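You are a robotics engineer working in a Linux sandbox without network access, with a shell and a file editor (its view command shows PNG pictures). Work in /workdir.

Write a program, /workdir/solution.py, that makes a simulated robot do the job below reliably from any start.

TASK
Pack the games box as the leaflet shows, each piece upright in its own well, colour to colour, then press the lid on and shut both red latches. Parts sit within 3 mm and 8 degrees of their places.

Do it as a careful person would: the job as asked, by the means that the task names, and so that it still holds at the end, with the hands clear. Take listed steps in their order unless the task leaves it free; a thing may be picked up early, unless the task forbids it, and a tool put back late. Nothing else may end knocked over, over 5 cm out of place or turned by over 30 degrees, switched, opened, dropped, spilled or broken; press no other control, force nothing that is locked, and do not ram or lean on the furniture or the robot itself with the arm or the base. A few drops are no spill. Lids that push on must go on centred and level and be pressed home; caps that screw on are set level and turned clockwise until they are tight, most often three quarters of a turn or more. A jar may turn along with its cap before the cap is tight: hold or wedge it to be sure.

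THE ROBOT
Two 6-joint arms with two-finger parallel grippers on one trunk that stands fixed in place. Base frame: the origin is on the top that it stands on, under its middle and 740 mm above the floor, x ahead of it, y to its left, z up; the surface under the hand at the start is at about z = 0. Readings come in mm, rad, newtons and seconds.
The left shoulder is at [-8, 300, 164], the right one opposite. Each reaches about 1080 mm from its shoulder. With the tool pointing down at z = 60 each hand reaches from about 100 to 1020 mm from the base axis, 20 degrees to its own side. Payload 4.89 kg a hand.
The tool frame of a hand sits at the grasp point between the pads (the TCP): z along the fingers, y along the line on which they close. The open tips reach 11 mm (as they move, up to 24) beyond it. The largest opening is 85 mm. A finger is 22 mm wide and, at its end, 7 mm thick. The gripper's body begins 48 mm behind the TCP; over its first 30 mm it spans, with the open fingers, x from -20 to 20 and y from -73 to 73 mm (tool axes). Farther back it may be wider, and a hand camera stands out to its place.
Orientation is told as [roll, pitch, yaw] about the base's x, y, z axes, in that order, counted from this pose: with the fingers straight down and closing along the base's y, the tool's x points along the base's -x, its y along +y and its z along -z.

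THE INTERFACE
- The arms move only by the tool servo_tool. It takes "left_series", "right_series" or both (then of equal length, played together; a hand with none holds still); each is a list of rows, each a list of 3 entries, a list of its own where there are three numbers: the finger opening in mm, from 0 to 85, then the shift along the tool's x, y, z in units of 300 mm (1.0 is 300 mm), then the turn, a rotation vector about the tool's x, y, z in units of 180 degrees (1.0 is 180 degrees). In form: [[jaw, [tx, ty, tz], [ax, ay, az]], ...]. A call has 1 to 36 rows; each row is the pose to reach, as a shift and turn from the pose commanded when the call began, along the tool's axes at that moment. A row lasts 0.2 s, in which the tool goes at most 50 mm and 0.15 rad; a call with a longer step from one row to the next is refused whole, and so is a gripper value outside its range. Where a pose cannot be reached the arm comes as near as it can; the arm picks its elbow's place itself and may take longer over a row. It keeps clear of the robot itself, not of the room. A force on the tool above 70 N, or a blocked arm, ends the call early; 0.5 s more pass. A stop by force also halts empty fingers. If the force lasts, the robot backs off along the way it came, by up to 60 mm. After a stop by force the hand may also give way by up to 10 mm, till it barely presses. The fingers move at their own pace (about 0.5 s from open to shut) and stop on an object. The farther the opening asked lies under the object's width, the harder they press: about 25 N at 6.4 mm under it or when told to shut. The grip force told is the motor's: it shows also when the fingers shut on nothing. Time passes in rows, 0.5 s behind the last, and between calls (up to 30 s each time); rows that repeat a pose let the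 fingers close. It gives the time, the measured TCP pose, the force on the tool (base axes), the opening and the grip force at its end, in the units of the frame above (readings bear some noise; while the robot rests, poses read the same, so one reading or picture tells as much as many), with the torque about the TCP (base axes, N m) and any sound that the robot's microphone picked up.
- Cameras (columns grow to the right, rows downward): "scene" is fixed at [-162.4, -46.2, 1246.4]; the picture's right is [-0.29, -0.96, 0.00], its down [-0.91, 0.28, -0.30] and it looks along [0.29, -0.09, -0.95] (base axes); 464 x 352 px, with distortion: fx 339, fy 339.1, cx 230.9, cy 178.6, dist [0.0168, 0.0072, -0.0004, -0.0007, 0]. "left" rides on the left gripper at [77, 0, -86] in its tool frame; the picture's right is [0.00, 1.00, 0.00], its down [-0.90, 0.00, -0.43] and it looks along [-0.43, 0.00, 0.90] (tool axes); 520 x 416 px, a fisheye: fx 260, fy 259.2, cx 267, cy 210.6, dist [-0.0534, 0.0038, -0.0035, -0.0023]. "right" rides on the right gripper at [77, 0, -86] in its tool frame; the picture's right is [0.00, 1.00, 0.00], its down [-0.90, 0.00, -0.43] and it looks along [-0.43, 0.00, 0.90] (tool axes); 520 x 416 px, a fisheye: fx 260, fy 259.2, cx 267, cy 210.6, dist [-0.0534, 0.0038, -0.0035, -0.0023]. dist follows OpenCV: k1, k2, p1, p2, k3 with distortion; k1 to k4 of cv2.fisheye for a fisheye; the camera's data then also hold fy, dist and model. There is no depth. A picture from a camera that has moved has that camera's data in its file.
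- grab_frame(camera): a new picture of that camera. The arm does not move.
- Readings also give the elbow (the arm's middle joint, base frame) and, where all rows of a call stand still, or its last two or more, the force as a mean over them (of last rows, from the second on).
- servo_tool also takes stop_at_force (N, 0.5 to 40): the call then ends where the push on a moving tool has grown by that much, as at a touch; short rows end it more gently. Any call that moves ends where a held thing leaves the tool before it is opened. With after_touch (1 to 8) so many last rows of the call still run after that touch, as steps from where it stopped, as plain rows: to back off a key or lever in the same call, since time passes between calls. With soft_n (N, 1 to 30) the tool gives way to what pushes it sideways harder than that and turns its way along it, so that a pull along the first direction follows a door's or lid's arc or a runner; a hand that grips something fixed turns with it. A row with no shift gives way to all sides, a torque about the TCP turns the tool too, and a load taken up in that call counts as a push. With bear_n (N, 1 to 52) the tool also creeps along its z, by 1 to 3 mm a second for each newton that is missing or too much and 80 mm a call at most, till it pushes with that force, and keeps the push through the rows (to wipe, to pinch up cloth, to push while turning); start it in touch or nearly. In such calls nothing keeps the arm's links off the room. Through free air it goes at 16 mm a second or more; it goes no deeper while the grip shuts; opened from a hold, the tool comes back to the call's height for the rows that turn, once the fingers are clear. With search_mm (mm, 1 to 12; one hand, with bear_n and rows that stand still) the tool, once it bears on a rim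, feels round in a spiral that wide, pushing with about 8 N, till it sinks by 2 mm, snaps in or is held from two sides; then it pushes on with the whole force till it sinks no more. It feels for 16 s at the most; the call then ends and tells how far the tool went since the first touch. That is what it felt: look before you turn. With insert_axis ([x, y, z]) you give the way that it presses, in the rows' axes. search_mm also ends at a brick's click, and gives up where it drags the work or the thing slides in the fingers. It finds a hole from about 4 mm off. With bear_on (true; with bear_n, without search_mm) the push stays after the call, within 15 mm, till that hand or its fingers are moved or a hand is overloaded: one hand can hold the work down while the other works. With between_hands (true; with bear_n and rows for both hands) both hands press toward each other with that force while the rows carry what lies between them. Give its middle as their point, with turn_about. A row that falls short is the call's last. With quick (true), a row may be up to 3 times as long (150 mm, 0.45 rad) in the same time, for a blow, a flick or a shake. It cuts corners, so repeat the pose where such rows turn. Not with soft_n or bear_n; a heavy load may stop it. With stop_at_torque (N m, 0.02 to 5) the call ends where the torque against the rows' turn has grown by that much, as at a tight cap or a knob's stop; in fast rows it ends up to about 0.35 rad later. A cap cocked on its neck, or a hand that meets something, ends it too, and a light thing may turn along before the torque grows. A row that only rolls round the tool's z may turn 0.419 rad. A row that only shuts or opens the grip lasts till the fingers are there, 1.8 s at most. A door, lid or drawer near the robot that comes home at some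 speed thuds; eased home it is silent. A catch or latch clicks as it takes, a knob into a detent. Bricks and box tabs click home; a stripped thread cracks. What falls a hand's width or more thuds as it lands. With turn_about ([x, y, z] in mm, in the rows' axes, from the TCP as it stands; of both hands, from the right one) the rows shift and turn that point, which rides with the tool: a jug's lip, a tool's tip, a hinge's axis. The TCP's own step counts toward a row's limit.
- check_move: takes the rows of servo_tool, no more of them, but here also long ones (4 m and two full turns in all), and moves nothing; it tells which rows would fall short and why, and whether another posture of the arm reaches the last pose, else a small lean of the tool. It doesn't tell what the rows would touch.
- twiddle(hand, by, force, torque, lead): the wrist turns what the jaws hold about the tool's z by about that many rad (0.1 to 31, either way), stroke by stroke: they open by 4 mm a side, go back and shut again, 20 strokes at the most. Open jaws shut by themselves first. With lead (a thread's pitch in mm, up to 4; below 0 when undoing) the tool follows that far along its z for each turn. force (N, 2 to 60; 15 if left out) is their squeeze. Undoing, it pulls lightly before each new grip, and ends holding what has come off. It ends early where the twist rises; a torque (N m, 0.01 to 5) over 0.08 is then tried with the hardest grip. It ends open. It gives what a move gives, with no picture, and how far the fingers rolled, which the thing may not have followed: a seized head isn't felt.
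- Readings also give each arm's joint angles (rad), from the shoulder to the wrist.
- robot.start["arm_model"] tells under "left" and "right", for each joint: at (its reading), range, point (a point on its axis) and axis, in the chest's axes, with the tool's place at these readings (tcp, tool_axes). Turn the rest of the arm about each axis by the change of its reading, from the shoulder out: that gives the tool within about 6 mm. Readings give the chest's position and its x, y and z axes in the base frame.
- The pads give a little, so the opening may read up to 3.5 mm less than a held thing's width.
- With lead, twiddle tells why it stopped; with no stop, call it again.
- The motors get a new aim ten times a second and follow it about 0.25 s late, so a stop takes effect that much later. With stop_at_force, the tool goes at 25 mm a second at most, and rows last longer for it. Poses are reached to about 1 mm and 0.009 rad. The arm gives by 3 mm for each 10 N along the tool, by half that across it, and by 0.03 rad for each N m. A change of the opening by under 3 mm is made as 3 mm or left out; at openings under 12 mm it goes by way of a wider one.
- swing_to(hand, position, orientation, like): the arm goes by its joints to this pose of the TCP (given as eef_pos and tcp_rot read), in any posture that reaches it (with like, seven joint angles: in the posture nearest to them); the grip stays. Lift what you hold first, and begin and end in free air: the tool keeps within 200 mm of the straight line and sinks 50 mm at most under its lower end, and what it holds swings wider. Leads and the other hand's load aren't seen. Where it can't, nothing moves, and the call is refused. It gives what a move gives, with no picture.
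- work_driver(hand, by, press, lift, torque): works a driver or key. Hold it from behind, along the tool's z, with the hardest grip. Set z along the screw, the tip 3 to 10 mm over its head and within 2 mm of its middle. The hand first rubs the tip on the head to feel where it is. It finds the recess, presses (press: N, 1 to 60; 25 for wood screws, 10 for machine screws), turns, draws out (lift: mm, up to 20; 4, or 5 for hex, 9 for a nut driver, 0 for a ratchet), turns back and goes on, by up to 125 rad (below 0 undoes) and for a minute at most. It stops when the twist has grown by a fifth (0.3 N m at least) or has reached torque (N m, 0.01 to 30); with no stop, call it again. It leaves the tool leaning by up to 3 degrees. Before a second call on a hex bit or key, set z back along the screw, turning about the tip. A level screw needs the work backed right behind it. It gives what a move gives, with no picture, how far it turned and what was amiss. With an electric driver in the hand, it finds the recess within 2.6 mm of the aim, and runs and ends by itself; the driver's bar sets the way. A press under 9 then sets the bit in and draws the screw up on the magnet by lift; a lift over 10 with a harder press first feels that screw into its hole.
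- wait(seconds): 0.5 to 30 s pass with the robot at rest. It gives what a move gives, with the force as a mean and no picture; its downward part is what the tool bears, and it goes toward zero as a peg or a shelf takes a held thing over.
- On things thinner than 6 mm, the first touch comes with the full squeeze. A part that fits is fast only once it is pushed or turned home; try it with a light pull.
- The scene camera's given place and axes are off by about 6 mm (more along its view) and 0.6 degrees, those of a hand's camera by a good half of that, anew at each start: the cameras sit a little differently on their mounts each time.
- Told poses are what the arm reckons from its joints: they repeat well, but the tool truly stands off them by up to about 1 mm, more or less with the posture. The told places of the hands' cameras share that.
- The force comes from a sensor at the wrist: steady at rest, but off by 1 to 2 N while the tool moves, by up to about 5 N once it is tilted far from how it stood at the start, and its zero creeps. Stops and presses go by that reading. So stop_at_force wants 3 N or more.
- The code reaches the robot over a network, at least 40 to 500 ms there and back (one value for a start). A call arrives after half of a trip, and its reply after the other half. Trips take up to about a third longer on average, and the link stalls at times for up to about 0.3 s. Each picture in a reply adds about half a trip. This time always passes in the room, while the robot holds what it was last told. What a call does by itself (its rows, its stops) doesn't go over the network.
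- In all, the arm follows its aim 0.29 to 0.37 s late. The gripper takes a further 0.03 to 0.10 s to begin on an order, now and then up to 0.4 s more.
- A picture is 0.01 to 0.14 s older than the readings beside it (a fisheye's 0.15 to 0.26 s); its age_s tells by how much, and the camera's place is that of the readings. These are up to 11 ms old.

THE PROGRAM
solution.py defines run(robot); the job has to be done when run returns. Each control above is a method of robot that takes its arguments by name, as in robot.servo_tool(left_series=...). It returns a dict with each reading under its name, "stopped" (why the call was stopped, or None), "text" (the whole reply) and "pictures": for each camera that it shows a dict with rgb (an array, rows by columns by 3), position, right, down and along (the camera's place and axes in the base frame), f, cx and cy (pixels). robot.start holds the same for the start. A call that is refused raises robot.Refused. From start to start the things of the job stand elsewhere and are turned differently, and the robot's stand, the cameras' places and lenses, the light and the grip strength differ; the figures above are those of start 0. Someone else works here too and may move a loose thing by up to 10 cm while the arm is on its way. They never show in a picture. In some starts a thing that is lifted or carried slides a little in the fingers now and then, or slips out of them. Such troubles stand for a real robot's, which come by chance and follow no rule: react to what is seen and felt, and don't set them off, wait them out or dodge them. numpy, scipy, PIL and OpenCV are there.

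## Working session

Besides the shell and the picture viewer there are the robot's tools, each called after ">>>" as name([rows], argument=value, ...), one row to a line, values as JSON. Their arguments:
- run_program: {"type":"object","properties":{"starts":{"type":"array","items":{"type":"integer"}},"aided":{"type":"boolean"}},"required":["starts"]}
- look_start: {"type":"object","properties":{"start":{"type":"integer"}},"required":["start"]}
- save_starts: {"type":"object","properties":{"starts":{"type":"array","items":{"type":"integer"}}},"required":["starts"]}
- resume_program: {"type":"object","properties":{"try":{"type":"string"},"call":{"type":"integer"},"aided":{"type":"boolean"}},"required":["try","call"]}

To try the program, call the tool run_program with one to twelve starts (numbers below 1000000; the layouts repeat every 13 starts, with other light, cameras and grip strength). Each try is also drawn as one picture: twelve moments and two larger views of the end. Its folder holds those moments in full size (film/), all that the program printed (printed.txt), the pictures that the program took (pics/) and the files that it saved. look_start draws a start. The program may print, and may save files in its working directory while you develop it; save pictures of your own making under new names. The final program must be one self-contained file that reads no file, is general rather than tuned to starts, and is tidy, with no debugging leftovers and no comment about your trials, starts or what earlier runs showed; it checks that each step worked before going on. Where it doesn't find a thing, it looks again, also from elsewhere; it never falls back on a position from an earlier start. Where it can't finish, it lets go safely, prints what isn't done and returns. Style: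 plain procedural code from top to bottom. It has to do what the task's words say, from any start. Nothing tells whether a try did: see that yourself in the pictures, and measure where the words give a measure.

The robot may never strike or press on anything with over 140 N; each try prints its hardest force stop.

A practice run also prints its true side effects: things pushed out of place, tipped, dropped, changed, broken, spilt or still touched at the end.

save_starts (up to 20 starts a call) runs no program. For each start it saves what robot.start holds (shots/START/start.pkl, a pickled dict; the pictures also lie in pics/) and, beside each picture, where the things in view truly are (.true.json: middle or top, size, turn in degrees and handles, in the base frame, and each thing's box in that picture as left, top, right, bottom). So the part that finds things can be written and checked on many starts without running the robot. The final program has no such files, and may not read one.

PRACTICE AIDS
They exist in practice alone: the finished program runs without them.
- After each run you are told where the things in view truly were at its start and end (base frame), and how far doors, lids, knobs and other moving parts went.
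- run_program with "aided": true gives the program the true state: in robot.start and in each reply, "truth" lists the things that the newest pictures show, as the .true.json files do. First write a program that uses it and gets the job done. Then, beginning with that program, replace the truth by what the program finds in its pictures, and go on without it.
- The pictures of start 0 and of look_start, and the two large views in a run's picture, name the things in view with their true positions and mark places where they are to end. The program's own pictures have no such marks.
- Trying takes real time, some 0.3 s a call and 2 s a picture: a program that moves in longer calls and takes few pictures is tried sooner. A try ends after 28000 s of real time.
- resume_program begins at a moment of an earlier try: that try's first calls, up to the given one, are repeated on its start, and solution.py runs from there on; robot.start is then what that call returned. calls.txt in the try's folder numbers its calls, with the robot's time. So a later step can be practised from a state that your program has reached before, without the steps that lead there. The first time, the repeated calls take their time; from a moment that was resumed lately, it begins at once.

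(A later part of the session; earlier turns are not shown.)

```bash
cd /workdir && cat src/p3*.py
```

```text
# ---------------------------------------------------------------- pictures

def look(robot, hand):
    """A picture from a hand at rest. Its camera's place also tells the bias of the hand's readings."""
    state["reading"] = robot.wait(seconds=0.5)
    picture = robot.grab_frame(camera=hand)["pictures"][hand]
    place, axes = measured_frame(hand)
    state["pictures"][hand] += 1
    state["bias"][hand] += (picture["position"] - place - axes @ CAMERA_PLACE) / state["pictures"][hand]
    return dict(picture, hand=hand, rgb=picture["rgb"].astype(np.float32),
                axes=np.array([picture["right"], picture["down"], picture["along"]]),
                balls=moved_balls(measured_frame(hand), hand_balls(measured_width(hand))))


def pixels(view, points, mount=None):
    """Where points show in a hand camera's fisheye picture."""
    mount = state["mount"][view["hand"]] if mount is None else mount
    q = ((points - view["position"]) @ view["axes"].T - mount[:3]) @ Rotation.from_rotvec(mount[3:]).as_matrix()
    off = np.hypot(q[..., 0], q[..., 1]) + 1e-9
    angle = np.minimum(np.arctan2(off, q[..., 2]), 1.3)
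    bent = angle * np.polyval([*view["dist"][3::-1], 1], angle ** 2) / off
    return np.stack([view["f"] * bent * q[..., 0] + view["cx"], view["fy"] * bent * q[..., 1] + view["cy"]], -1)


def eye_of(view):
    return view["position"] + state["mount"][view["hand"]][:3] @ view["axes"]


def flattened(view, points, level):
    """Where the lines of sight to the points meet the level plane at that height."""
    eye = eye_of(view)
    return eye[:2] + (points[..., :2] - eye[:2]) * (eye[2] - level) / np.maximum(eye[2] - points[..., 2:], 5)


def in_picture(view, places, margin=0):
    rows, columns = view["rgb"].shape[:2]
    u, v = places[..., 0], places[..., 1]
    return ((np.minimum(u, columns - 1 - u) > margin) & (np.minimum(v, rows - 1 - v) > margin)
            & (np.hypot(u - view["cx"], v - view["cy"]) < view["f"] - margin))


def colours_at(view, places):
    """Colours at these places of the picture; the table top gives 1, 1, 1."""
    places = places.astype(np.float32)
    colours = cv2.remap(view["rgb"], places[..., 0], places[..., 1], cv2.INTER_CUBIC)
    return colours * in_picture(view, places)[..., None] / state["table"][view["hand"]]


def table_colour(views):
    """The colour of the table top in one camera's wide views."""
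    ground = np.mgrid[0:450:6, -350:350:6, 0:1].reshape(3, -1).T.astype(float)
    samples = []
    for view in views:
        u, v = pixels(view, ground[unhidden(view, ground)]).astype(int).T
        samples.append(view["rgb"][v, u] + 1)
    samples = np.vstack(samples)
    brightness = samples.mean(1, keepdims=True)
    return np.median(samples / brightness, axis=0) * np.median(brightness)


def unhidden(view, points, but=None):
    """Which points lie in the picture and not behind the hand or a piece."""
    eye = eye_of(view)
    pieces = [moved_balls(frame_of(name), balls_of(name)) for name in PIECES if name in state["things"] and name != but]
    balls = np.vstack([view["balls"], *pieces])
    rays = points - eye
    lengths = np.linalg.norm(rays, axis=1, keepdims=True)
    ahead = (rays / lengths) @ (balls[:, :3] - eye).T
    aside = np.sqrt(np.maximum(((balls[:, :3] - eye) ** 2).sum(1) - ahead ** 2, 0))
    behind = (aside < balls[:, 3] + 0.008 * ahead) & (ahead > 0) & (ahead < lengths + 0.5 * balls[:, 3])
    return ~behind.any(1) & in_picture(view, pixels(view, points), 5)


def likeness(colours, colour):
    """From 0 to 1, how well each of the colours fits a named one."""
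    *tint, darkest, brightest = COLOURS[colour]
    brightness = colours.mean(-1)
    strength = np.hypot(*tint)
    origin = np.array([-0.03, -0.08]) if strength > 0.3 else np.zeros(2)
    seen, wanted = colours @ TINTS.T / (brightness[..., None] + 0.08) - origin, tint - origin
    along = seen @ wanted / (wanted @ wanted)
    across = np.abs(seen @ [wanted[1], -wanted[0]]) / np.linalg.norm(wanted)
    fits = [(along - 0.3) / 0.3, 2 - across / (0.03 + 0.05 * min(strength / 0.5, 1)), (2.6 - along) / 0.6,
            (brightness - darkest) / 0.1, (brightest - brightness) / 0.1]
    return np.clip(np.min(fits, axis=0), 0, 1).astype(np.float32)


def overhead(view, middle, level, cells, cell):
    """The picture redrawn as a square map of the level plane at that height."""
    offsets = np.arange(-cells, cells + 1) * cell
    grid = np.stack(np.broadcast_arrays(middle[0] + offsets, middle[1] + offsets[:, None], level), -1)
    return cv2.GaussianBlur(colours_at(view, pixels(view, grid)), (0, 0), 0.7)


def match(view, name, frames, reach, cell):
    """Slide a thing's coloured shape over the picture, from each of the frames by up to reach.

    A shape scores for its colour inside it and loses for that colour just outside it.
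    Returns the best score and its frame.
    """
    parts = [part for part in parts_of(name) if part[1] in COLOURS]
    level = to_base(frames[0], parts[-1][0].mean(0))[2]
    middle = frames[0][0][:2]
    shapes = [[flattened(view, to_base(frame, part[0]), level) - middle for part in parts] for frame in frames]
    band = max(int(round(5 / cell)), 2)
    half = int(min(max(np.abs(flat).max() for shape in shapes for flat in shape), 300) / cell) + band + 1
    slack = int(reach / cell)
    colours = overhead(view, middle, level, half + slack, cell)
    maps = {colour: likeness(colours, colour) for _, colour, _ in parts}
    numbers = {colour: number for number, colour in enumerate(maps, 1)}
    best = (-1, frames[0])
    for frame, shape in zip(frames, shapes):
        canvas = np.zeros((2 * half + 1, 2 * half + 1), np.uint8)
        for flat, (_, colour, _) in zip(shape, parts):
            corners = cv2.convexHull(np.round((flat / cell + half) * 16).astype(np.int32))
            cv2.fillConvexPoly(canvas, corners, numbers[colour], shift=4)
        total = 1
        for colour, number in numbers.items():
            inside = (canvas == number).astype(np.float32)
            around = cv2.dilate(inside, np.ones((2 * band + 1, 2 * band + 1))) - inside
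            kernel = inside / max(inside.sum(), 1) - around / max(around.sum(), 1)
            total = total * np.maximum(cv2.matchTemplate(maps[colour], kernel, cv2.TM_CCORR), 0.02) ** (1 / len(maps))
        _, score, _, place = cv2.minMaxLoc(total)
        if score > best[0]:
            best = (score, (frame[0] + np.append((np.array(place) - slack) * cell, 0), frame[1]))
    return best


def outline(view, name, frame):
    """Points on a thing's visible outlines: in its frame, their normals in the picture, and contrasts."""
    parts = [part for part in parts_of(name) if part[2]]
    spacing = 2.5 * eye_of(view)[2] / view["f"]
    hulls, found = [], []
    for points, _, _ in parts:
        flat = flattened(view, to_base(frame, points), 0)
        order = cv2.convexHull(flat.astype(np.float32), returnPoints=False)[:, 0]
        order = np.append(order, order[0])
        hulls.append((points[order], flat[order]))
    for k, ((corners, flat), (_, colour, around)) in enumerate(zip(hulls, parts)):
        along = np.append(0, np.cumsum(np.linalg.norm(np.diff(flat, axis=0), axis=1) + 1e-6))
        stations = np.arange(spacing / 2, along[-1], spacing)
        points, before, after = (np.stack([np.interp(stations + step, along, c) for c in corners.T], 1)
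                                 for step in (0, -0.3 * spacing, 0.3 * spacing))
        keep = np.ones(len(points), bool)
        seen = flattened(view, to_base(frame, points), 0)
        for j, (_, other) in enumerate(hulls):
            if j != k and around == "table":
                keep &= [cv2.pointPolygonTest(other.astype(np.float32), tuple(p), True) < -spacing / 2 for p in seen]
        tangents = pixels(view, to_base(frame, after)) - pixels(view, to_base(frame, before))
        normals = tangents[:, ::-1] * [-1, 1] / (np.linalg.norm(tangents, axis=1, keepdims=True) + 1e-9)
        if colour in ("shade", "brown"):
            contrast = -np.ones(3)
        else:
            step = np.subtract(COLOURS[colour][:2], COLOURS[around][:2])
            contrast = step @ TINTS / np.linalg.norm(step) / min(np.linalg.norm(step), 0.4)
        found.append(np.hstack([points, normals, np.tile(contrast, (len(points), 1))])[keep])
    found = np.vstack(found)
    found = found[unhidden(view, to_base(frame, found[:, :3]), name)]
    return found[:, :3], found[:, 3:5], found[:, 5:]


def find_edges(view, name, frame, reach):
    """Look across a thing's outlines for their edges: points, normals, places found, weights."""
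    points, normals, contrasts = outline(view, name, frame)
    if not len(points):
        return points, normals, normals, np.zeros(0)
    starts = pixels(view, to_base(frame, points))
    steps = np.arange(-reach - 1, reach + 1.01, 0.25)
    colours = colours_at(view, starts[:, None] + steps[:, None] * normals[:, None])
    signal = (colours * contrasts[:, None]).sum(2) / (colours.mean(2).max(1, keepdims=True) + 0.08)
    fall = -4 * gaussian_filter1d(signal, 3, axis=1, order=1, mode="nearest")
    peak = (fall * np.exp(-0.3 * (steps / reach) ** 2))[:, 4:-4].argmax(1) + 4
    before, top, after = (fall[np.arange(len(peak)), peak + k] for k in (-1, 0, 1))
    offsets = steps[peak] + 0.25 * np.clip((after - before) / np.maximum(4 * top - 2 * before - 2 * after, 1e-6), -1, 1)
    weights = np.clip((top - 0.06) / 0.14, 0, 1) * (top >= 0.98 * np.maximum(before, after))
    return points, normals, starts + offsets[:, None] * normals, weights


def edge_misses(view, frame, edges, mount=None):
    points, normals, places, _ = edges
    return ((pixels(view, to_base(frame, points), mount) - places) * normals).sum(1)


def nudged(frame, change, axes=np.eye(3)):
    """A frame shifted along, and turned in degrees about, these axes."""
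    return frame[0] + axes @ change[:3], Rotation.from_rotvec(axes @ change[3:], degrees=True).as_matrix() @ frame[1]


def fit(view, name, frame, leeway=(20, 20, 0, 0, 0, 20), axes=np.eye(3), reaches=(5, 3, 2)):
    """Pull a thing's outlines onto the picture's edges, moving it within the leeway.

    Returns the frame, the share of the outlines that lies on edges, and the edges.
    """
    leeway, change = np.array(leeway, float), np.zeros(6)
    for reach in reaches:
        edges = find_edges(view, name, nudged(frame, change * leeway, axes), reach)
        if edges[3].sum() < 5:
            return frame, 0.0, edges
        change = least_squares(
            lambda c: np.append(edges[3] * edge_misses(view, nudged(frame, c * leeway, axes), edges), 0.5 * c),
            change, loss="cauchy", f_scale=reach / 4, max_nfev=12).x
    frame = nudged(frame, change * leeway, axes)
    return frame, np.mean((np.abs(edge_misses(view, frame, edges)) < 0.8) & (edges[3] > 0.2)), edges


def mount_from(views, frame):
    """The camera's offset on its mount that makes several views of the insert agree.

    Returns the offset, the insert's frame, and the share of the edges that then fit.
    """
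    edges = []
    for view in views:
        turns = [nudged(frame, np.array([0, 0, 0, 0, 0, turn])) for turn in range(-6, 7, 2)]
        edges.append(fit(view, "insert", match(view, "insert", turns, 30, 2)[1], (20, 20, 8, 2, 2, 20))[2])

    def insert_at(c):
        return nudged(frame, np.array([c[6], c[7], 0, 0, 0, c[8]]))

    def misses(c):
        return np.concatenate([e[3] * edge_misses(view, insert_at(c), e, c[:6]) for view, e in zip(views, edges)])

    c = np.zeros(9)
    for scale in (5, 0.4):
        c = least_squares(lambda c: np.r_[misses(c), c[:3] / 10, c[3:6] * 60], c, loss="cauchy", f_scale=scale, x_scale="jac").x
    good = (np.abs(misses(c)) < 0.6) & (np.concatenate([e[3] for e in edges]) > 0.2)
    return c[:6], insert_at(c), min(part.mean() for part in np.split(good, np.cumsum([len(e[3]) for e in edges])[:-1]))


# ---------------------------------------------------------------- finding things

def in_sight(view, points, solids):
    """Which points lie over the table, in the picture, and behind none of the solids."""
    rays = points[:, None] + np.linspace(-0.02, 0.7, 50)[:, None] * (eye_of(view) - points)[:, None]
    over_table = np.all((points[:, :2] > TABLE[0]) & (points[:, :2] < TABLE[1]), axis=1)
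    return over_table & in_picture(view, pixels(view, points), 5) & (distance_to(solids, rays).min(1) > 0)


def shows_pips(view, frame):
    """Dark spots on top tell a die from a glint."""
    top = np.stack(np.broadcast_arrays(*np.meshgrid(np.arange(-10, 11), np.arange(-10, 11)), 22), -1)
    light = cv2.GaussianBlur(colours_at(view, pixels(view, to_base(frame, top))).mean(2), (0, 0), 1)
    return (light / (cv2.morphologyEx(light, cv2.MORPH_CLOSE, np.ones((9, 9))) + 0.01))[3:-3, 3:-3].min() < 0.88


def sightings(view, name):
    """The places where a piece may stand in this view: (score, frame)."""
    kind, colour, _ = PIECES[name]
    eye = eye_of(view)
    cell = eye[2] / 200
    alike = likeness(overhead(view, eye, 20, 270, cell), colour)
    spots = cv2.GaussianBlur(alike, (0, 0), 5 / cell) - cv2.GaussianBlur(alike, (0, 0), 18 / cell)
    rows, columns = np.nonzero((spots > 0.15) & (spots == cv2.dilate(spots, np.ones((int(30 / cell),) * 2))))
    places = np.c_[eye[:2] + (np.c_[columns, rows] - 270) * cell, np.full(len(rows), 20.0)]
    places = places[np.argsort(-spots[rows, columns])]
    found = []
    for x, y, _ in places[in_sight(view, places, obstacles(name) + robot_feet())][:6]:
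        turns = range(0, SYMMETRY[kind], 10) if kind in SYMMETRY else [0]
        score, frame = match(view, name, [flat_frame(x, y, 0, turn) for turn in turns], 20, cell * 0.7)
        if score > 0.25:
            frame, support, _ = fit(view, name, frame, (20, 20, 0, 0, 0, 20 * (kind in SYMMETRY)), reaches=(3, 2))
            if kind != "die" or shows_pips(view, frame):
                found.append((score * support, frame))
    return found


def gap_between(a, b):
    return np.linalg.norm(a[0][:2] - b[0][:2])


def find_piece(name, views, within=np.inf):
    """Note the place on which the views agree best. Tells whether there is one."""
    found = [sighting for view in views for sighting in sightings(view, name)]
    if name in state["things"]:
        found = [(score - 0.001 * gap_between(frame, frame_of(name)), frame) for score, frame in found
                 if gap_between(frame, frame_of(name)) < within]
    votes = [score + sum(s for s, other in found if gap_between(frame, other) < 18) for score, frame in found]
    if not found or max(votes) < 0.6:
        return False
    state["things"][name] = found[np.argmax(votes)][1]
    return True


def find_large(name, views):
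    """Note the frame of the insert, box, lid, leaflet or ball. Tells whether a view shows it."""
    turns = {"insert": range(0, 360, 6), "leaflet": range(-24, 25, 4), "ball": [0]}.get(name, range(0, 180, 6))
    level = frame_of(name)[0][2] if name in state["things"] else 0
    best = ({"insert": 0.1, "leaflet": 0.15}.get(name, 0.2), None)
    for view in views:
        eye = eye_of(view)
        score, frame = match(view, name, [flat_frame(eye[0], eye[1], level, turn) for turn in turns], 0.8 * eye[2], 4)
        if score > best[0] and np.all((frame[0][:2] > TABLE[0]) & (frame[0][:2] < TABLE[1])):
            score, frame = match(view, name, [turned(frame, turn) for turn in (-4, -2, 0, 2, 4)], 24, 2)
            frame, support, _ = fit(view, name, frame, reaches=(6, 3, 2))
            if score * support ** 0.5 > best[0]:
                best = (score * support ** 0.5, frame)
    if best[1] is not None:
        state["things"][name] = best[1]
    return best[1] is not None


def find(name, views):
    return find_piece(name, views) if name in PIECES else find_large(name, views)


def seen_again(view, name):
    """Correct a thing's frame by a close view, also if it was moved. Tells whether it shows."""
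    if name in PIECES:
        return find_piece(name, [view], within=150)
    for searched in (False, True):
        if searched and not find_large(name, [view]):
            return False
        frame, support, edges = fit(view, name, frame_of(name))
        if support > 0.6 and len(edges[0]) > 80:
            state["things"][name] = frame
            return True
    return False


def label_end(view):
    """-1 or 1: the end of the empty box that bears the pale green label."""
    patch = np.stack(np.broadcast_arrays(*np.meshgrid(np.arange(60, 81), np.arange(-14, 15)), 2), -1)
    ends = [colours_at(view, pixels(view, to_base(frame_of("box"), patch * [end, 1, 1]))).mean((0, 1)) for end in (-1, 1)]
    return -1 if ends[0][0] / ends[0][1] < ends[1][0] / ends[1][1] else 1
```

```bash
cd /workdir && cat src/p4*.py src/p5*.py
```

```text
# ---------------------------------------------------------------- clearance and routes

def tip_reach(opening):
    """How far the finger tips stand beyond the grasp point."""
    return np.sqrt(57.15 ** 2 - (opening / 2 - 5.4) ** 2) - 32.5


def hand_balls(opening):
    """Balls [x, y, z, radius] in the tool frame that cover fingers, body and camera."""
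    tip, inner = tip_reach(opening), opening / 2
    balls = [[0, 0, -105, 42], [0, 0, -145, 42], [0, 0, -190, 42], [55, 0, -120, 25]]
    for s in (-1, 1):
        balls += [[x, s * (inner + 4), tip - back, 4] for x in (-7, 7) for back in (4, 12, 20, 28)]
        balls += [[x, s * (inner + out), tip - back, radius] for x in (-6, 6)
                  for out, back, radius in ((7, 35, 7), (13, 46, 11), (22, 52, 9))]
        balls += [[0, s * 18, -70, 22], [0, s * 50, -68, 16], [0, s * 50, -88, 19], [82, s * 10, -102, 22]]
    return np.array(balls, float)


def arm_directions(hand, wrists):
    """Heading of the arm's plane for these wrist places, and the unit vectors out and inward."""
    offset = wrists[..., :2] - BASE[hand]
    swing = np.arcsin(np.minimum(ARM_OFFSET / np.linalg.norm(offset, axis=-1), 1))
    heading = np.arctan2(offset[..., 1], offset[..., 0]) + SIDE[hand] * swing
    c, s, zero = np.cos(heading), np.sin(heading), np.zeros_like(heading)
    return np.degrees(heading), np.stack([c, s, zero], -1), SIDE[hand] * np.stack([s, -c, zero], -1)


def robot_feet():
    """The arms' bases and the camera mast between them."""
    bracket = solid(flat_frame(0, 0, 0, 0), [-12, 0, 80], [68, 22, 36], 10)
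    return [*(post(*base, 76, 0, 100) for base in BASE.values()), post(0, 0, 46, 0, 45), post(-10, 0, 28, 0, 500), bracket]


def fixed_solids(hand):
    """The robot's fixed parts, the other arm where it is parked, and what lies beyond the table."""
    other = OTHER[hand]
    outward = about_z(SIDE[other] * PARK_HEADING)
    shoulder = BASE[other] - SIDE[other] * ARM_OFFSET * outward[:2, 1]
    elbow = BASE[other] - 75 * outward[:2, 0]
    return [*robot_feet(), post(*BASE[other], 76, 0, 235), post(*shoulder, 75, 100, 680),
            post(*(shoulder + elbow - BASE[other]), 65, 300, 680), post(*elbow, 80, 480, 680),
            solid(flat_frame(FAR_BOUND, 0, 0, 0), [100, 0, 500], [100, 1500, 600])]


def clearance(hand, poses, opening, solids, load=None):
    """For each pose, the mm to spare towards the solids, the robot and the ends of its reach."""
    poses = np.atleast_2d(poses)
    axes = tool_axes(poses)
    wrists = poses[:, :3] - HAND_LENGTH * axes[:, :, 2]
    _, out, inward = arm_directions(hand, wrists)
    link = SIDE[hand] * np.cross(inward, axes[:, :, 2])
    link /= np.linalg.norm(link, axis=1, keepdims=True)
    joint = wrists - WRIST_LINK * link
    shoulder = np.append(BASE[hand], SHOULDER_HEIGHT)
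    span = np.linalg.norm(joint - ARM_OFFSET * inward - shoulder, axis=1)
    roll = np.degrees(np.arccos(np.clip(-(axes[:, :, 0] * link).sum(1), -1, 1)))
    reach = np.min([815 - span, span - 152, np.linalg.norm(wrists[:, :2] - BASE[hand], axis=1) - 188,
                    5 * (172 - roll)], axis=0)

    balls = hand_balls(opening) if load is None else np.vstack([hand_balls(opening), load])
    points = poses[:, None, :3] + np.einsum("nij,kj->nki", axes, balls[:, :3])
    solids = solids + fixed_solids(hand)
    room = (distance_to(solids, points) - balls[:, 3]).min(1)
    arm = np.stack([wrists, joint, joint - 50 * link, joint - 125 * inward, joint - 175 * inward], 1)
    arm_room = distance_to(solids, arm).min(1) - 52

    away = points - shoulder
    ahead, across = (away * out[:, None]).sum(2), (away * inward[:, None]).sum(2)
    own = np.hypot(np.hypot(ahead, np.minimum(away[..., 2], 0)), np.maximum(np.abs(across - 70) - 85, 0))
    own_room = (own - 62 - balls[:, 3]).min(1)
    return np.min([reach, room, arm_room, own_room], axis=0)


def unwound(hand, poses):
    """The same poses, with the yaw that the wrist reaches without passing its stop."""
    poses = np.array(poses, float)
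    heading = arm_directions(hand, poses[..., :3] - HAND_LENGTH * tool_axes(poses)[..., 2])[0]
    poses[..., 3] = heading + wrap(poses[..., 3] - heading)
    return poses


def in_steps(corners, step, turn=7.5):
    """Poses along the straight lines through the corners, in steps no longer than given."""
    poses = []
    for a, b in zip(corners[:-1], corners[1:]):
        count = int(np.ceil(max(np.linalg.norm((b - a)[:3]) / step, np.linalg.norm((b - a)[3:]) / turn, 1)))
        poses += [a + (b - a) * k / count for k in range(1, count + 1)]
    return np.array(poses)


def routes(hand, start, goal, heights):
    """Ways up, across and down again: straight, or round the arm's base at various distances."""
    ends = np.array([start[:2], goal[:2]]) - BASE[hand]
    radii, angles = np.hypot(*ends.T), np.arctan2(ends[:, 1], ends[:, 0])
    count = int(np.ceil(max(np.hypot(np.ptp(radii), radii.max() * np.ptp(angles)) / 36,
                            np.linalg.norm((goal - start)[3:]) / 7.4, 1)))
    t = np.linspace(0, 1, count + 1)
    low, high = sorted([start[2], goal[2]])
    levels = {max(height, end) for height in heights for end in (low, high)}
    for height in sorted(levels, key=lambda level: abs(level - high)):
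        for bulge in (None, 0, 40, -60, 90, -150):
            across = start + t[:, None] * (goal - start)
            across[:, 2] = height
            if bulge is not None:
                radius = np.interp(t, [0, 1], radii) + bulge * np.sin(np.pi * t)
                angle = np.interp(t, [0, 1], angles)
                across[:, :2] = BASE[hand] + radius[:, None] * np.c_[np.cos(angle), np.sin(angle)]
            across = across[int(abs(height - start[2]) < 8):len(across) - (abs(height - goal[2]) < 8)]
            yield in_steps([start, *across, goal], 44)


def best_route(hand, start, goal, opening, solids, load=None, heights=(115, 150, 210, 290, PARK_HEIGHT)):
    """The first route that is as clear as can be asked for, else the clearest; and its room."""
    start, goal = unwound(hand, start), unwound(hand, goal)
    wanted = min(18, clearance(hand, [start, goal], opening, solids, load).min() - 1)
    best = (None, -np.inf)
    for route in routes(hand, start, goal, heights):
        room = clearance(hand, in_steps([start, *route], 20), opening, solids, load).min() - wanted
        if room >= 0:
            return route, room + wanted
        if room + wanted > best[1]:
            best = (route, room + wanted)
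    return best

# ---------------------------------------------------------------- moving

def measured_frame(hand):
    reading = state["reading"]
    axes = Rotation.from_euler("xyz", reading[hand + "_tcp_rot"]).as_matrix() * [-1, 1, -1]
    return reading[hand + "_eef_pos"] + state["bias"][hand], axes


def measured_pose(hand):
    return unwound(hand, pose_of(measured_frame(hand)))


def measured_width(hand):
    return state["reading"][hand + "_width"]


def measured_force(hand):
    return np.array(state["reading"][hand + "_wrist_force"], float)


def rows_for(hand, poses):
    place, axes = measured_frame(hand)
    shifts = (poses[:, :3] - place) @ axes / 300
    turns = Rotation.from_matrix(axes.T @ tool_axes(poses)).as_rotvec() / np.pi
    return [[state["jaw"][hand], shift.tolist(), turn.tolist()] for shift, turn in zip(shifts, turns)]


def play(robot, hand, poses, **options):
    """Run through the poses, one a row. Returns why the robot stopped early, or None."""
    poses = np.atleast_2d(poses)
    while len(poses):
        too_far = np.abs(poses[:36, 3:] - poses[0, 3:]).sum(1) > 165
        count = np.argmax(too_far) if too_far.any() else 36
        state["reading"] = robot.servo_tool(**{hand + "_series": rows_for(hand, poses[:count])}, **options)
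        if state["reading"]["stopped"]:
            return state["reading"]["stopped"]
        poses = poses[count:]
    return None


def slide(robot, hand, goal, step=30, **options):
    """Go straight to a pose nearby."""
    start = measured_pose(hand)
    goal = np.array(goal, float)
    goal[3] = start[3] + wrap(goal[3] - start[3])
    return play(robot, hand, in_steps([start, goal], step), **options)


def settle(robot, hand, goal, tolerance=0.35, tries=4):
    """Creep up on a pose: the joints stick a little, so one move seldom lands exactly."""
    for _ in range(tries):
        miss = measured_pose(hand) - goal
        if np.hypot(miss[0], miss[1]) < tolerance and abs(miss[2]) < 1 and abs(wrap(miss[3])) < 0.6:
            return
        slide(robot, hand, goal)


def set_jaw(robot, hand, opening):
    state["jaw"][hand] = float(opening)
    still = [state["jaw"][hand], [0, 0, 0], [0, 0, 0]]
    state["reading"] = robot.servo_tool(**{hand + "_series": [still, still]})


def travel(robot, hand, goal, opening=None, **route_options):
    """Go to a pose by a clear route, with what the hand carries."""
    if opening is not None:
        state["jaw"][hand] = float(opening)
    width = max(state["jaw"][hand], measured_width(hand))
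    start, solids, load = measured_pose(hand), obstacles(), carried_balls()
    route, room = best_route(hand, start, goal, width, solids, load, **route_options)
    if room < min(clearance(hand, start, width, solids, load)[0], 0) - 6:
        raise Setback("no clear route")
    stopped = play(robot, hand, np.vstack([route, route[-1]]))
    if stopped or np.linalg.norm(measured_pose(hand)[:3] - goal[:3]) > 6:
        raise Setback(f"the {hand} hand did not arrive: {stopped}")


def sweep_pose(hand, heading):
    """The drawn-in pose of an arm that points this far to its own side."""
    place = about_z(SIDE[hand] * heading) @ [PARK_RADIUS, -SIDE[hand] * ARM_OFFSET, 0]
    return np.array([*(place[:2] + BASE[hand]), PARK_HEIGHT, SIDE[hand] * heading, 0])


def use_hand(robot, hand):
    """Only one arm is over the table at a time; the other waits behind its base."""
    if state["hand"] == hand:
        return
    other = OTHER[hand]
    heading = max(SIDE[other] * arm_directions(other, measured_pose(other)[:3])[0], READY_HEADING)
    travel(robot, other, sweep_pose(other, heading))
    sweeps = {other: (heading, PARK_HEADING)}
    if state["hand"] is not None:
        sweeps[hand] = (PARK_HEADING, READY_HEADING)
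    series = {name + "_series": rows_for(name, np.array([sweep_pose(name, h) for h in np.linspace(*ends, 28)]))
              for name, ends in sweeps.items()}
    state["reading"] = robot.servo_tool(**series)
    state["hand"] = hand
    if state["reading"]["stopped"]:
        raise Setback("the arms could not change places")
```

```bash
cd /workdir && cat src/p6*.py
```

```text
# ---------------------------------------------------------------- looking about

def viewpoints(hand, frame, height, yaws, aside=0):
    """The clear poses, for these yaws, from which the camera looks down on a thing."""
    poses = np.array([[*(frame[0] + about_z(yaw) @ [0.25 * height, aside, 0])[:2], height, yaw, 0] for yaw in yaws])
    return poses[clearance(hand, poses, state["jaw"][hand], obstacles()) > 10]


def look_over(robot, hand, name):
    """Look at the whole of the box, or of what is in or on it, with its length across the picture."""
    yaw = yaw_of(frame_of(name))
    poses = np.vstack([viewpoints(hand, frame_of(name), 180, yaws) for yaws in ([yaw - 90, yaw + 90], [yaw, yaw + 180])])
    if not len(poses):
        raise Setback(f"no clear view of the {name}")
    travel(robot, hand, min(poses[:2], key=lambda pose: abs(unwound(hand, pose)[3] - measured_pose(hand)[3])
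                            + abs(wrap(pose[3] - yaw - 90, 180)) * 9), opening=max(state["jaw"][hand], 60))
    return look(robot, hand)


def survey_views(robot, hand):
    use_hand(robot, hand)
    for x, y, yaw in SURVEY[hand]:
        travel(robot, hand, np.array([x, y, SURVEY_HEIGHT, yaw, 15]), heights=[SURVEY_HEIGHT])
        yield look(robot, hand)


def search(robot, name):
    """Look for a thing round its last known place, then all over the table."""
    hand, views = state["hand"], []
    if name in state["things"]:
        for pose in viewpoints(hand, frame_of(name), 220, measured_pose(hand)[3] + np.array([0, 120, -120])):
            travel(robot, hand, pose)
            views.append(look(robot, hand))
            if find(name, views):
                return
    for hand in (hand, OTHER[hand]):
        use_hand(robot, hand)
        stops = np.array([[x, y, 200, yaw, 10] for x, y in SEARCH_PLACES for yaw in (0, 90, -90, 180)], float)
        rooms = np.where(stops[:, 1] * SIDE[hand] < 200, clearance(hand, stops, state["jaw"][hand], obstacles()), 0)
        for choices, room in zip(stops.reshape(-1, 4, 5), rooms.reshape(-1, 4)):
            if room.max() > 15:
                travel(robot, hand, choices[np.argmax(room > 15)])
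                views.append(look(robot, hand))
                if find(name, views[-2:]):
                    return
    raise Setback(f"the {name} is nowhere to be seen")


def observe(robot, hand, name):
    """Get an exact frame of the insert, box or lid, wherever it now is. Returns the view."""
    for _ in range(3):
        bring_in(robot, hand)
        believed = frame_of(name)
        view = look_over(robot, hand, name)
        if not seen_again(view, name):
            search(robot, name)
        elif gap_between(believed, frame_of(name)) < 15:
            return view
    raise Setback(f"the {name} could not be measured")


def bring_in(robot, hand):
    """Put a hand to work; the first time, learn how its camera sits from views of the insert."""
    use_hand(robot, hand)
    if hand in state["calibrated"]:
        return
    insert = frame_of("insert")
    yaws = arm_directions(hand, insert[0])[0] + np.arange(-120, 121, 20)
    around = viewpoints(hand, insert, 135, yaws)
    if len(around) < 4:
        raise Setback(f"the {hand} hand cannot look at the insert")
    sides = [viewpoints(hand, insert, 135, [around[len(around) // 2][3]], aside) for aside in (-40, 40)]
    views = []
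    for pose in np.vstack([around[0], *sides, around[-1]]):
        travel(robot, hand, pose, opening=70)
        views.append(look(robot, hand))
    mount, insert, support = mount_from(views, insert)
    if support < 0.55 or np.linalg.norm(mount[:3]) > 25:
        search(robot, "insert")
        raise Setback(f"the {hand} camera's views of the insert disagree")
    state["mount"][hand], state["things"]["insert"] = mount, insert
    state["calibrated"].add(hand)


# ---------------------------------------------------------------- taking and setting down

def alike_frames(name, frame, cards_step=180):
    """The frames in which a thing fills the same place."""
    step = cards_step if name == "cards" else SYMMETRY.get(kind_of(name), 15)
    return [turned(frame, turn) for turn in range(0, 360, step)]


def width_in(name, grip):
    """How wide a thing is between the fingers; the cards may also be held by their ends."""
    return 2 * SIZES[name][0] if name == "cards" and abs(grip[1][1, 0]) > 0.7 else GRIPS[kind_of(name)][0]


def grips_on(name):
    """The ways to take a thing, as rows: pose, opening beforehand, and what speaks against it."""
    _, tips, leeway = GRIPS[kind_of(name)]
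    grips = []
    for frame in alike_frames(name, frame_of(name), 90):
        width = width_in(name, relative(frame, frame_of(name)))
        by_ends = width != GRIPS[kind_of(name)][0]
        for offset in {(5 if by_ends else leeway) * share for share in (0, -0.5, 0.5, -1, 1)}:
            for lean in {"insert": [0], "lid": (0, 8, -8)}.get(name, (0, 12, 22, -12)):
                height = tips + tip_reach(width) * np.cos(np.radians(lean)) + 11 * abs(np.sin(np.radians(lean)))
                drawback = 0.5 * abs(lean) + 6 * abs(offset) / max(leeway, 1) + 6 * by_ends
                grips += [[*to_base(frame, [offset, 0, height]), yaw_of(frame), lean, width + spare, drawback + SPARE - spare]
                          for spare in (SPARE, RELEASE)]
    return np.array(grips)


def room_above(hand, poses, opening, solids, load=None):
    """The room at each pose and on the way down to it."""
    return np.min([clearance(hand, poses + [0, 0, up, 0, 0], opening, solids, load) for up in (0, 20, HOVER)], axis=0)


def best_goal(hand, name, grip, goals):
    """Of the goals for a thing held so, the one with most room and the best view: (merit, goal)."""
    poses = np.array([pose_for(goal, grip) for goal in goals])
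    load = moved_balls(grip, balls_of(name)) if name not in PIECES else None
    solids = obstacles(name) if name in PIECES else obstacles(name, "box", "insert", *state["packed"])
    room = room_above(hand, poses, width_in(name, grip) + RELEASE, solids, load)
    cameras = poses[:, :3] + tool_axes(poses) @ CAMERA_PLACE
    merit = np.minimum(room, 7) - 0.02 * np.linalg.norm((cameras - frame_of("box")[0])[:, :2], axis=1)
    merit[room < 1.5] = -np.inf
    return merit.max(), goals[merit.argmax()]


def plan_grip(name, goals):
    """The hand, pose and opening for taking a thing that leave most room, here and at one of its goals."""
    grips = grips_on(name)
    solids = [part for part in obstacles(name, *(["box"] if name == "lid" else []))
              if distance_to([part], frame_of(name)[0][None])[0] < 350]
    options = []
    for hand in SIDE:
        stretch = 0.04 * max(np.linalg.norm(frame_of(name)[0][:2] - BASE[hand]) - 600, 0)
        for opening in set(grips[:, 5]):
            poses, drawbacks = grips[grips[:, 5] == opening, :5], grips[grips[:, 5] == opening, 6]
            room = room_above(hand, poses, opening, solids)
            turns = np.abs(unwound(hand, poses)[:, 3] - measured_pose(hand)[3])
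            merits = np.minimum(2 * room, 12 + room / 2).clip(max=18) - drawbacks - stretch
            merits -= 0.015 * turns if hand == state["hand"] else 7
            options += [(merit, hand, pose, opening) for merit, pose in zip(merits[room > 1.5], poses[room > 1.5])]
    best = (-np.inf,)
    for merit, hand, pose, opening in sorted(options, key=lambda option: -option[0])[:400]:
        if merit + 6 < best[0]:
            break
        merit += best_goal(hand, name, relative(tool_frame(pose), frame_of(name)), goals)[0]
        if merit > best[0]:
            best = (merit, hand, pose, opening)
    if len(best) == 1:
        raise Setback(f"no room to take the {name}")
    return best[1:]


def lower(robot, hand, pose, last, force=3.0):
    """Go down to a pose, exactly over it for the last mm and up to a touch. Returns the height left."""
    if not slide(robot, hand, shifted(pose, z=last), step=5, stop_at_force=force + 2):
        settle(robot, hand, shifted(pose, z=last))
        slide(robot, hand, shifted(pose, z=-3), step=1.2, stop_at_force=force)
    return measured_pose(hand)[2] - pose[2]


def rise(robot, hand, height):
    slide(robot, hand, shifted(measured_pose(hand), z=height), step=15)


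def holds(hand, name, grip):
    return abs(measured_width(hand) - width_in(name, grip) + 0.5) < 3


def lift_out(robot, hand, height):
    """Raise the held thing; if it stands under or against a latch, draw it aside first."""
    pose, balls = measured_pose(hand), moved_balls(frame_of(state["held"]), balls_of(state["held"]))
    shifts = np.array([about_z(angle) @ [distance, 0, 0] for distance in (0, 5, 10, 15, 20) for angle in range(0, 360, 30)])
    rising = balls[:, :3] + shifts[:, None, None] + np.arange(0, 61, 10)[:, None, None] * [0, 0, 1]
    room = np.minimum((distance_to(obstacles(), rising) - balls[:, 3]).min((1, 2)),
                      room_above(hand, pose + np.pad(shifts, ((0, 0), (0, 2))), measured_width(hand), obstacles()))
    shift = shifts[np.argmax(np.minimum(room, 3) - 0.1 * np.linalg.norm(shifts, axis=1))]
    if shift.any():
        slide(robot, hand, shifted(pose, *shift[:2], 0.7), step=4)
    rise(robot, hand, height)


def take(robot, name, goals):
    """Look at a thing from just above and shut the fingers on it. Returns the hand."""
    hover = 100 if name == "lid" else HOVER
    hand, pose, opening = plan_grip(name, goals)
    for _ in range(5):
        bring_in(robot, hand)
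        travel(robot, hand, shifted(pose, z=hover), opening)
        view = look(robot, hand)
        if not seen_again(view, name):
            search(robot, name)
            view = None
        for other in PIECES if view else ():
            if other != name and other not in state["packed"] and gap_between(frame_of(other), frame_of(name)) < 150:
                seen_again(view, other)
        aimed_hand, aimed = hand, pose
        hand, pose, opening = plan_grip(name, goals)
        change = pose - aimed
        if view and hand == aimed_hand and np.linalg.norm([*change[:3], wrap(change[3]), change[4]]) < 12:
            break
    else:
        raise Setback(f"the {name} does not stay in one place")
    state["jaw"][hand] = float(opening)
    slide(robot, hand, shifted(pose, z=hover))
    if slide(robot, hand, pose, step=5, stop_at_force=5):
        if measured_pose(hand)[2] > pose[2] + 3:
            raise Setback(f"the fingers met something over the {name}")
        pose[2] = measured_pose(hand)[2] + 1
    settle(robot, hand, pose)
    set_jaw(robot, hand, 0)
    place, axes = relative(measured_frame(hand), frame_of(name))[0], relative(tool_frame(pose), frame_of(name))[1]
    if not holds(hand, name, (place, axes)):
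        set_jaw(robot, hand, opening)
        raise Setback(f"the fingers missed the {name}")
    state.update(held=name, grip=(place * [1, 0, 1], axes), origin=frame_of(name))
    return hand


def release(robot, hand, frame, height=HOVER):
    """Let go of the thing, which now rests in this frame, and go up from it."""
    name = state["held"]
    set_jaw(robot, hand, width_in(name, state["grip"]) + RELEASE)
    state["things"][name], state["held"] = frame, None
    rise(robot, hand, height)


def let_go(robot):
    """After a setback: put back what the hand still holds, and lift the hand clear."""
    hand, name = state["hand"], state["held"]
    if hand is None:
        return
    state["reading"] = robot.wait(seconds=1)
    if name and measured_width(hand) < 6:
        state["things"][name], state["held"] = flat_frame(*frame_of(name)[0][:2], 0, yaw_of(frame_of(name))), None
        set_jaw(robot, hand, 60)
    rise(robot, hand, max(115 - measured_pose(hand)[2], 0))
    if state["held"]:
        pose = pose_for(state["origin"], state["grip"])
        travel(robot, hand, shifted(pose, z=HOVER))
        lower(robot, hand, pose, 12)
        release(robot, hand, state["origin"])
```

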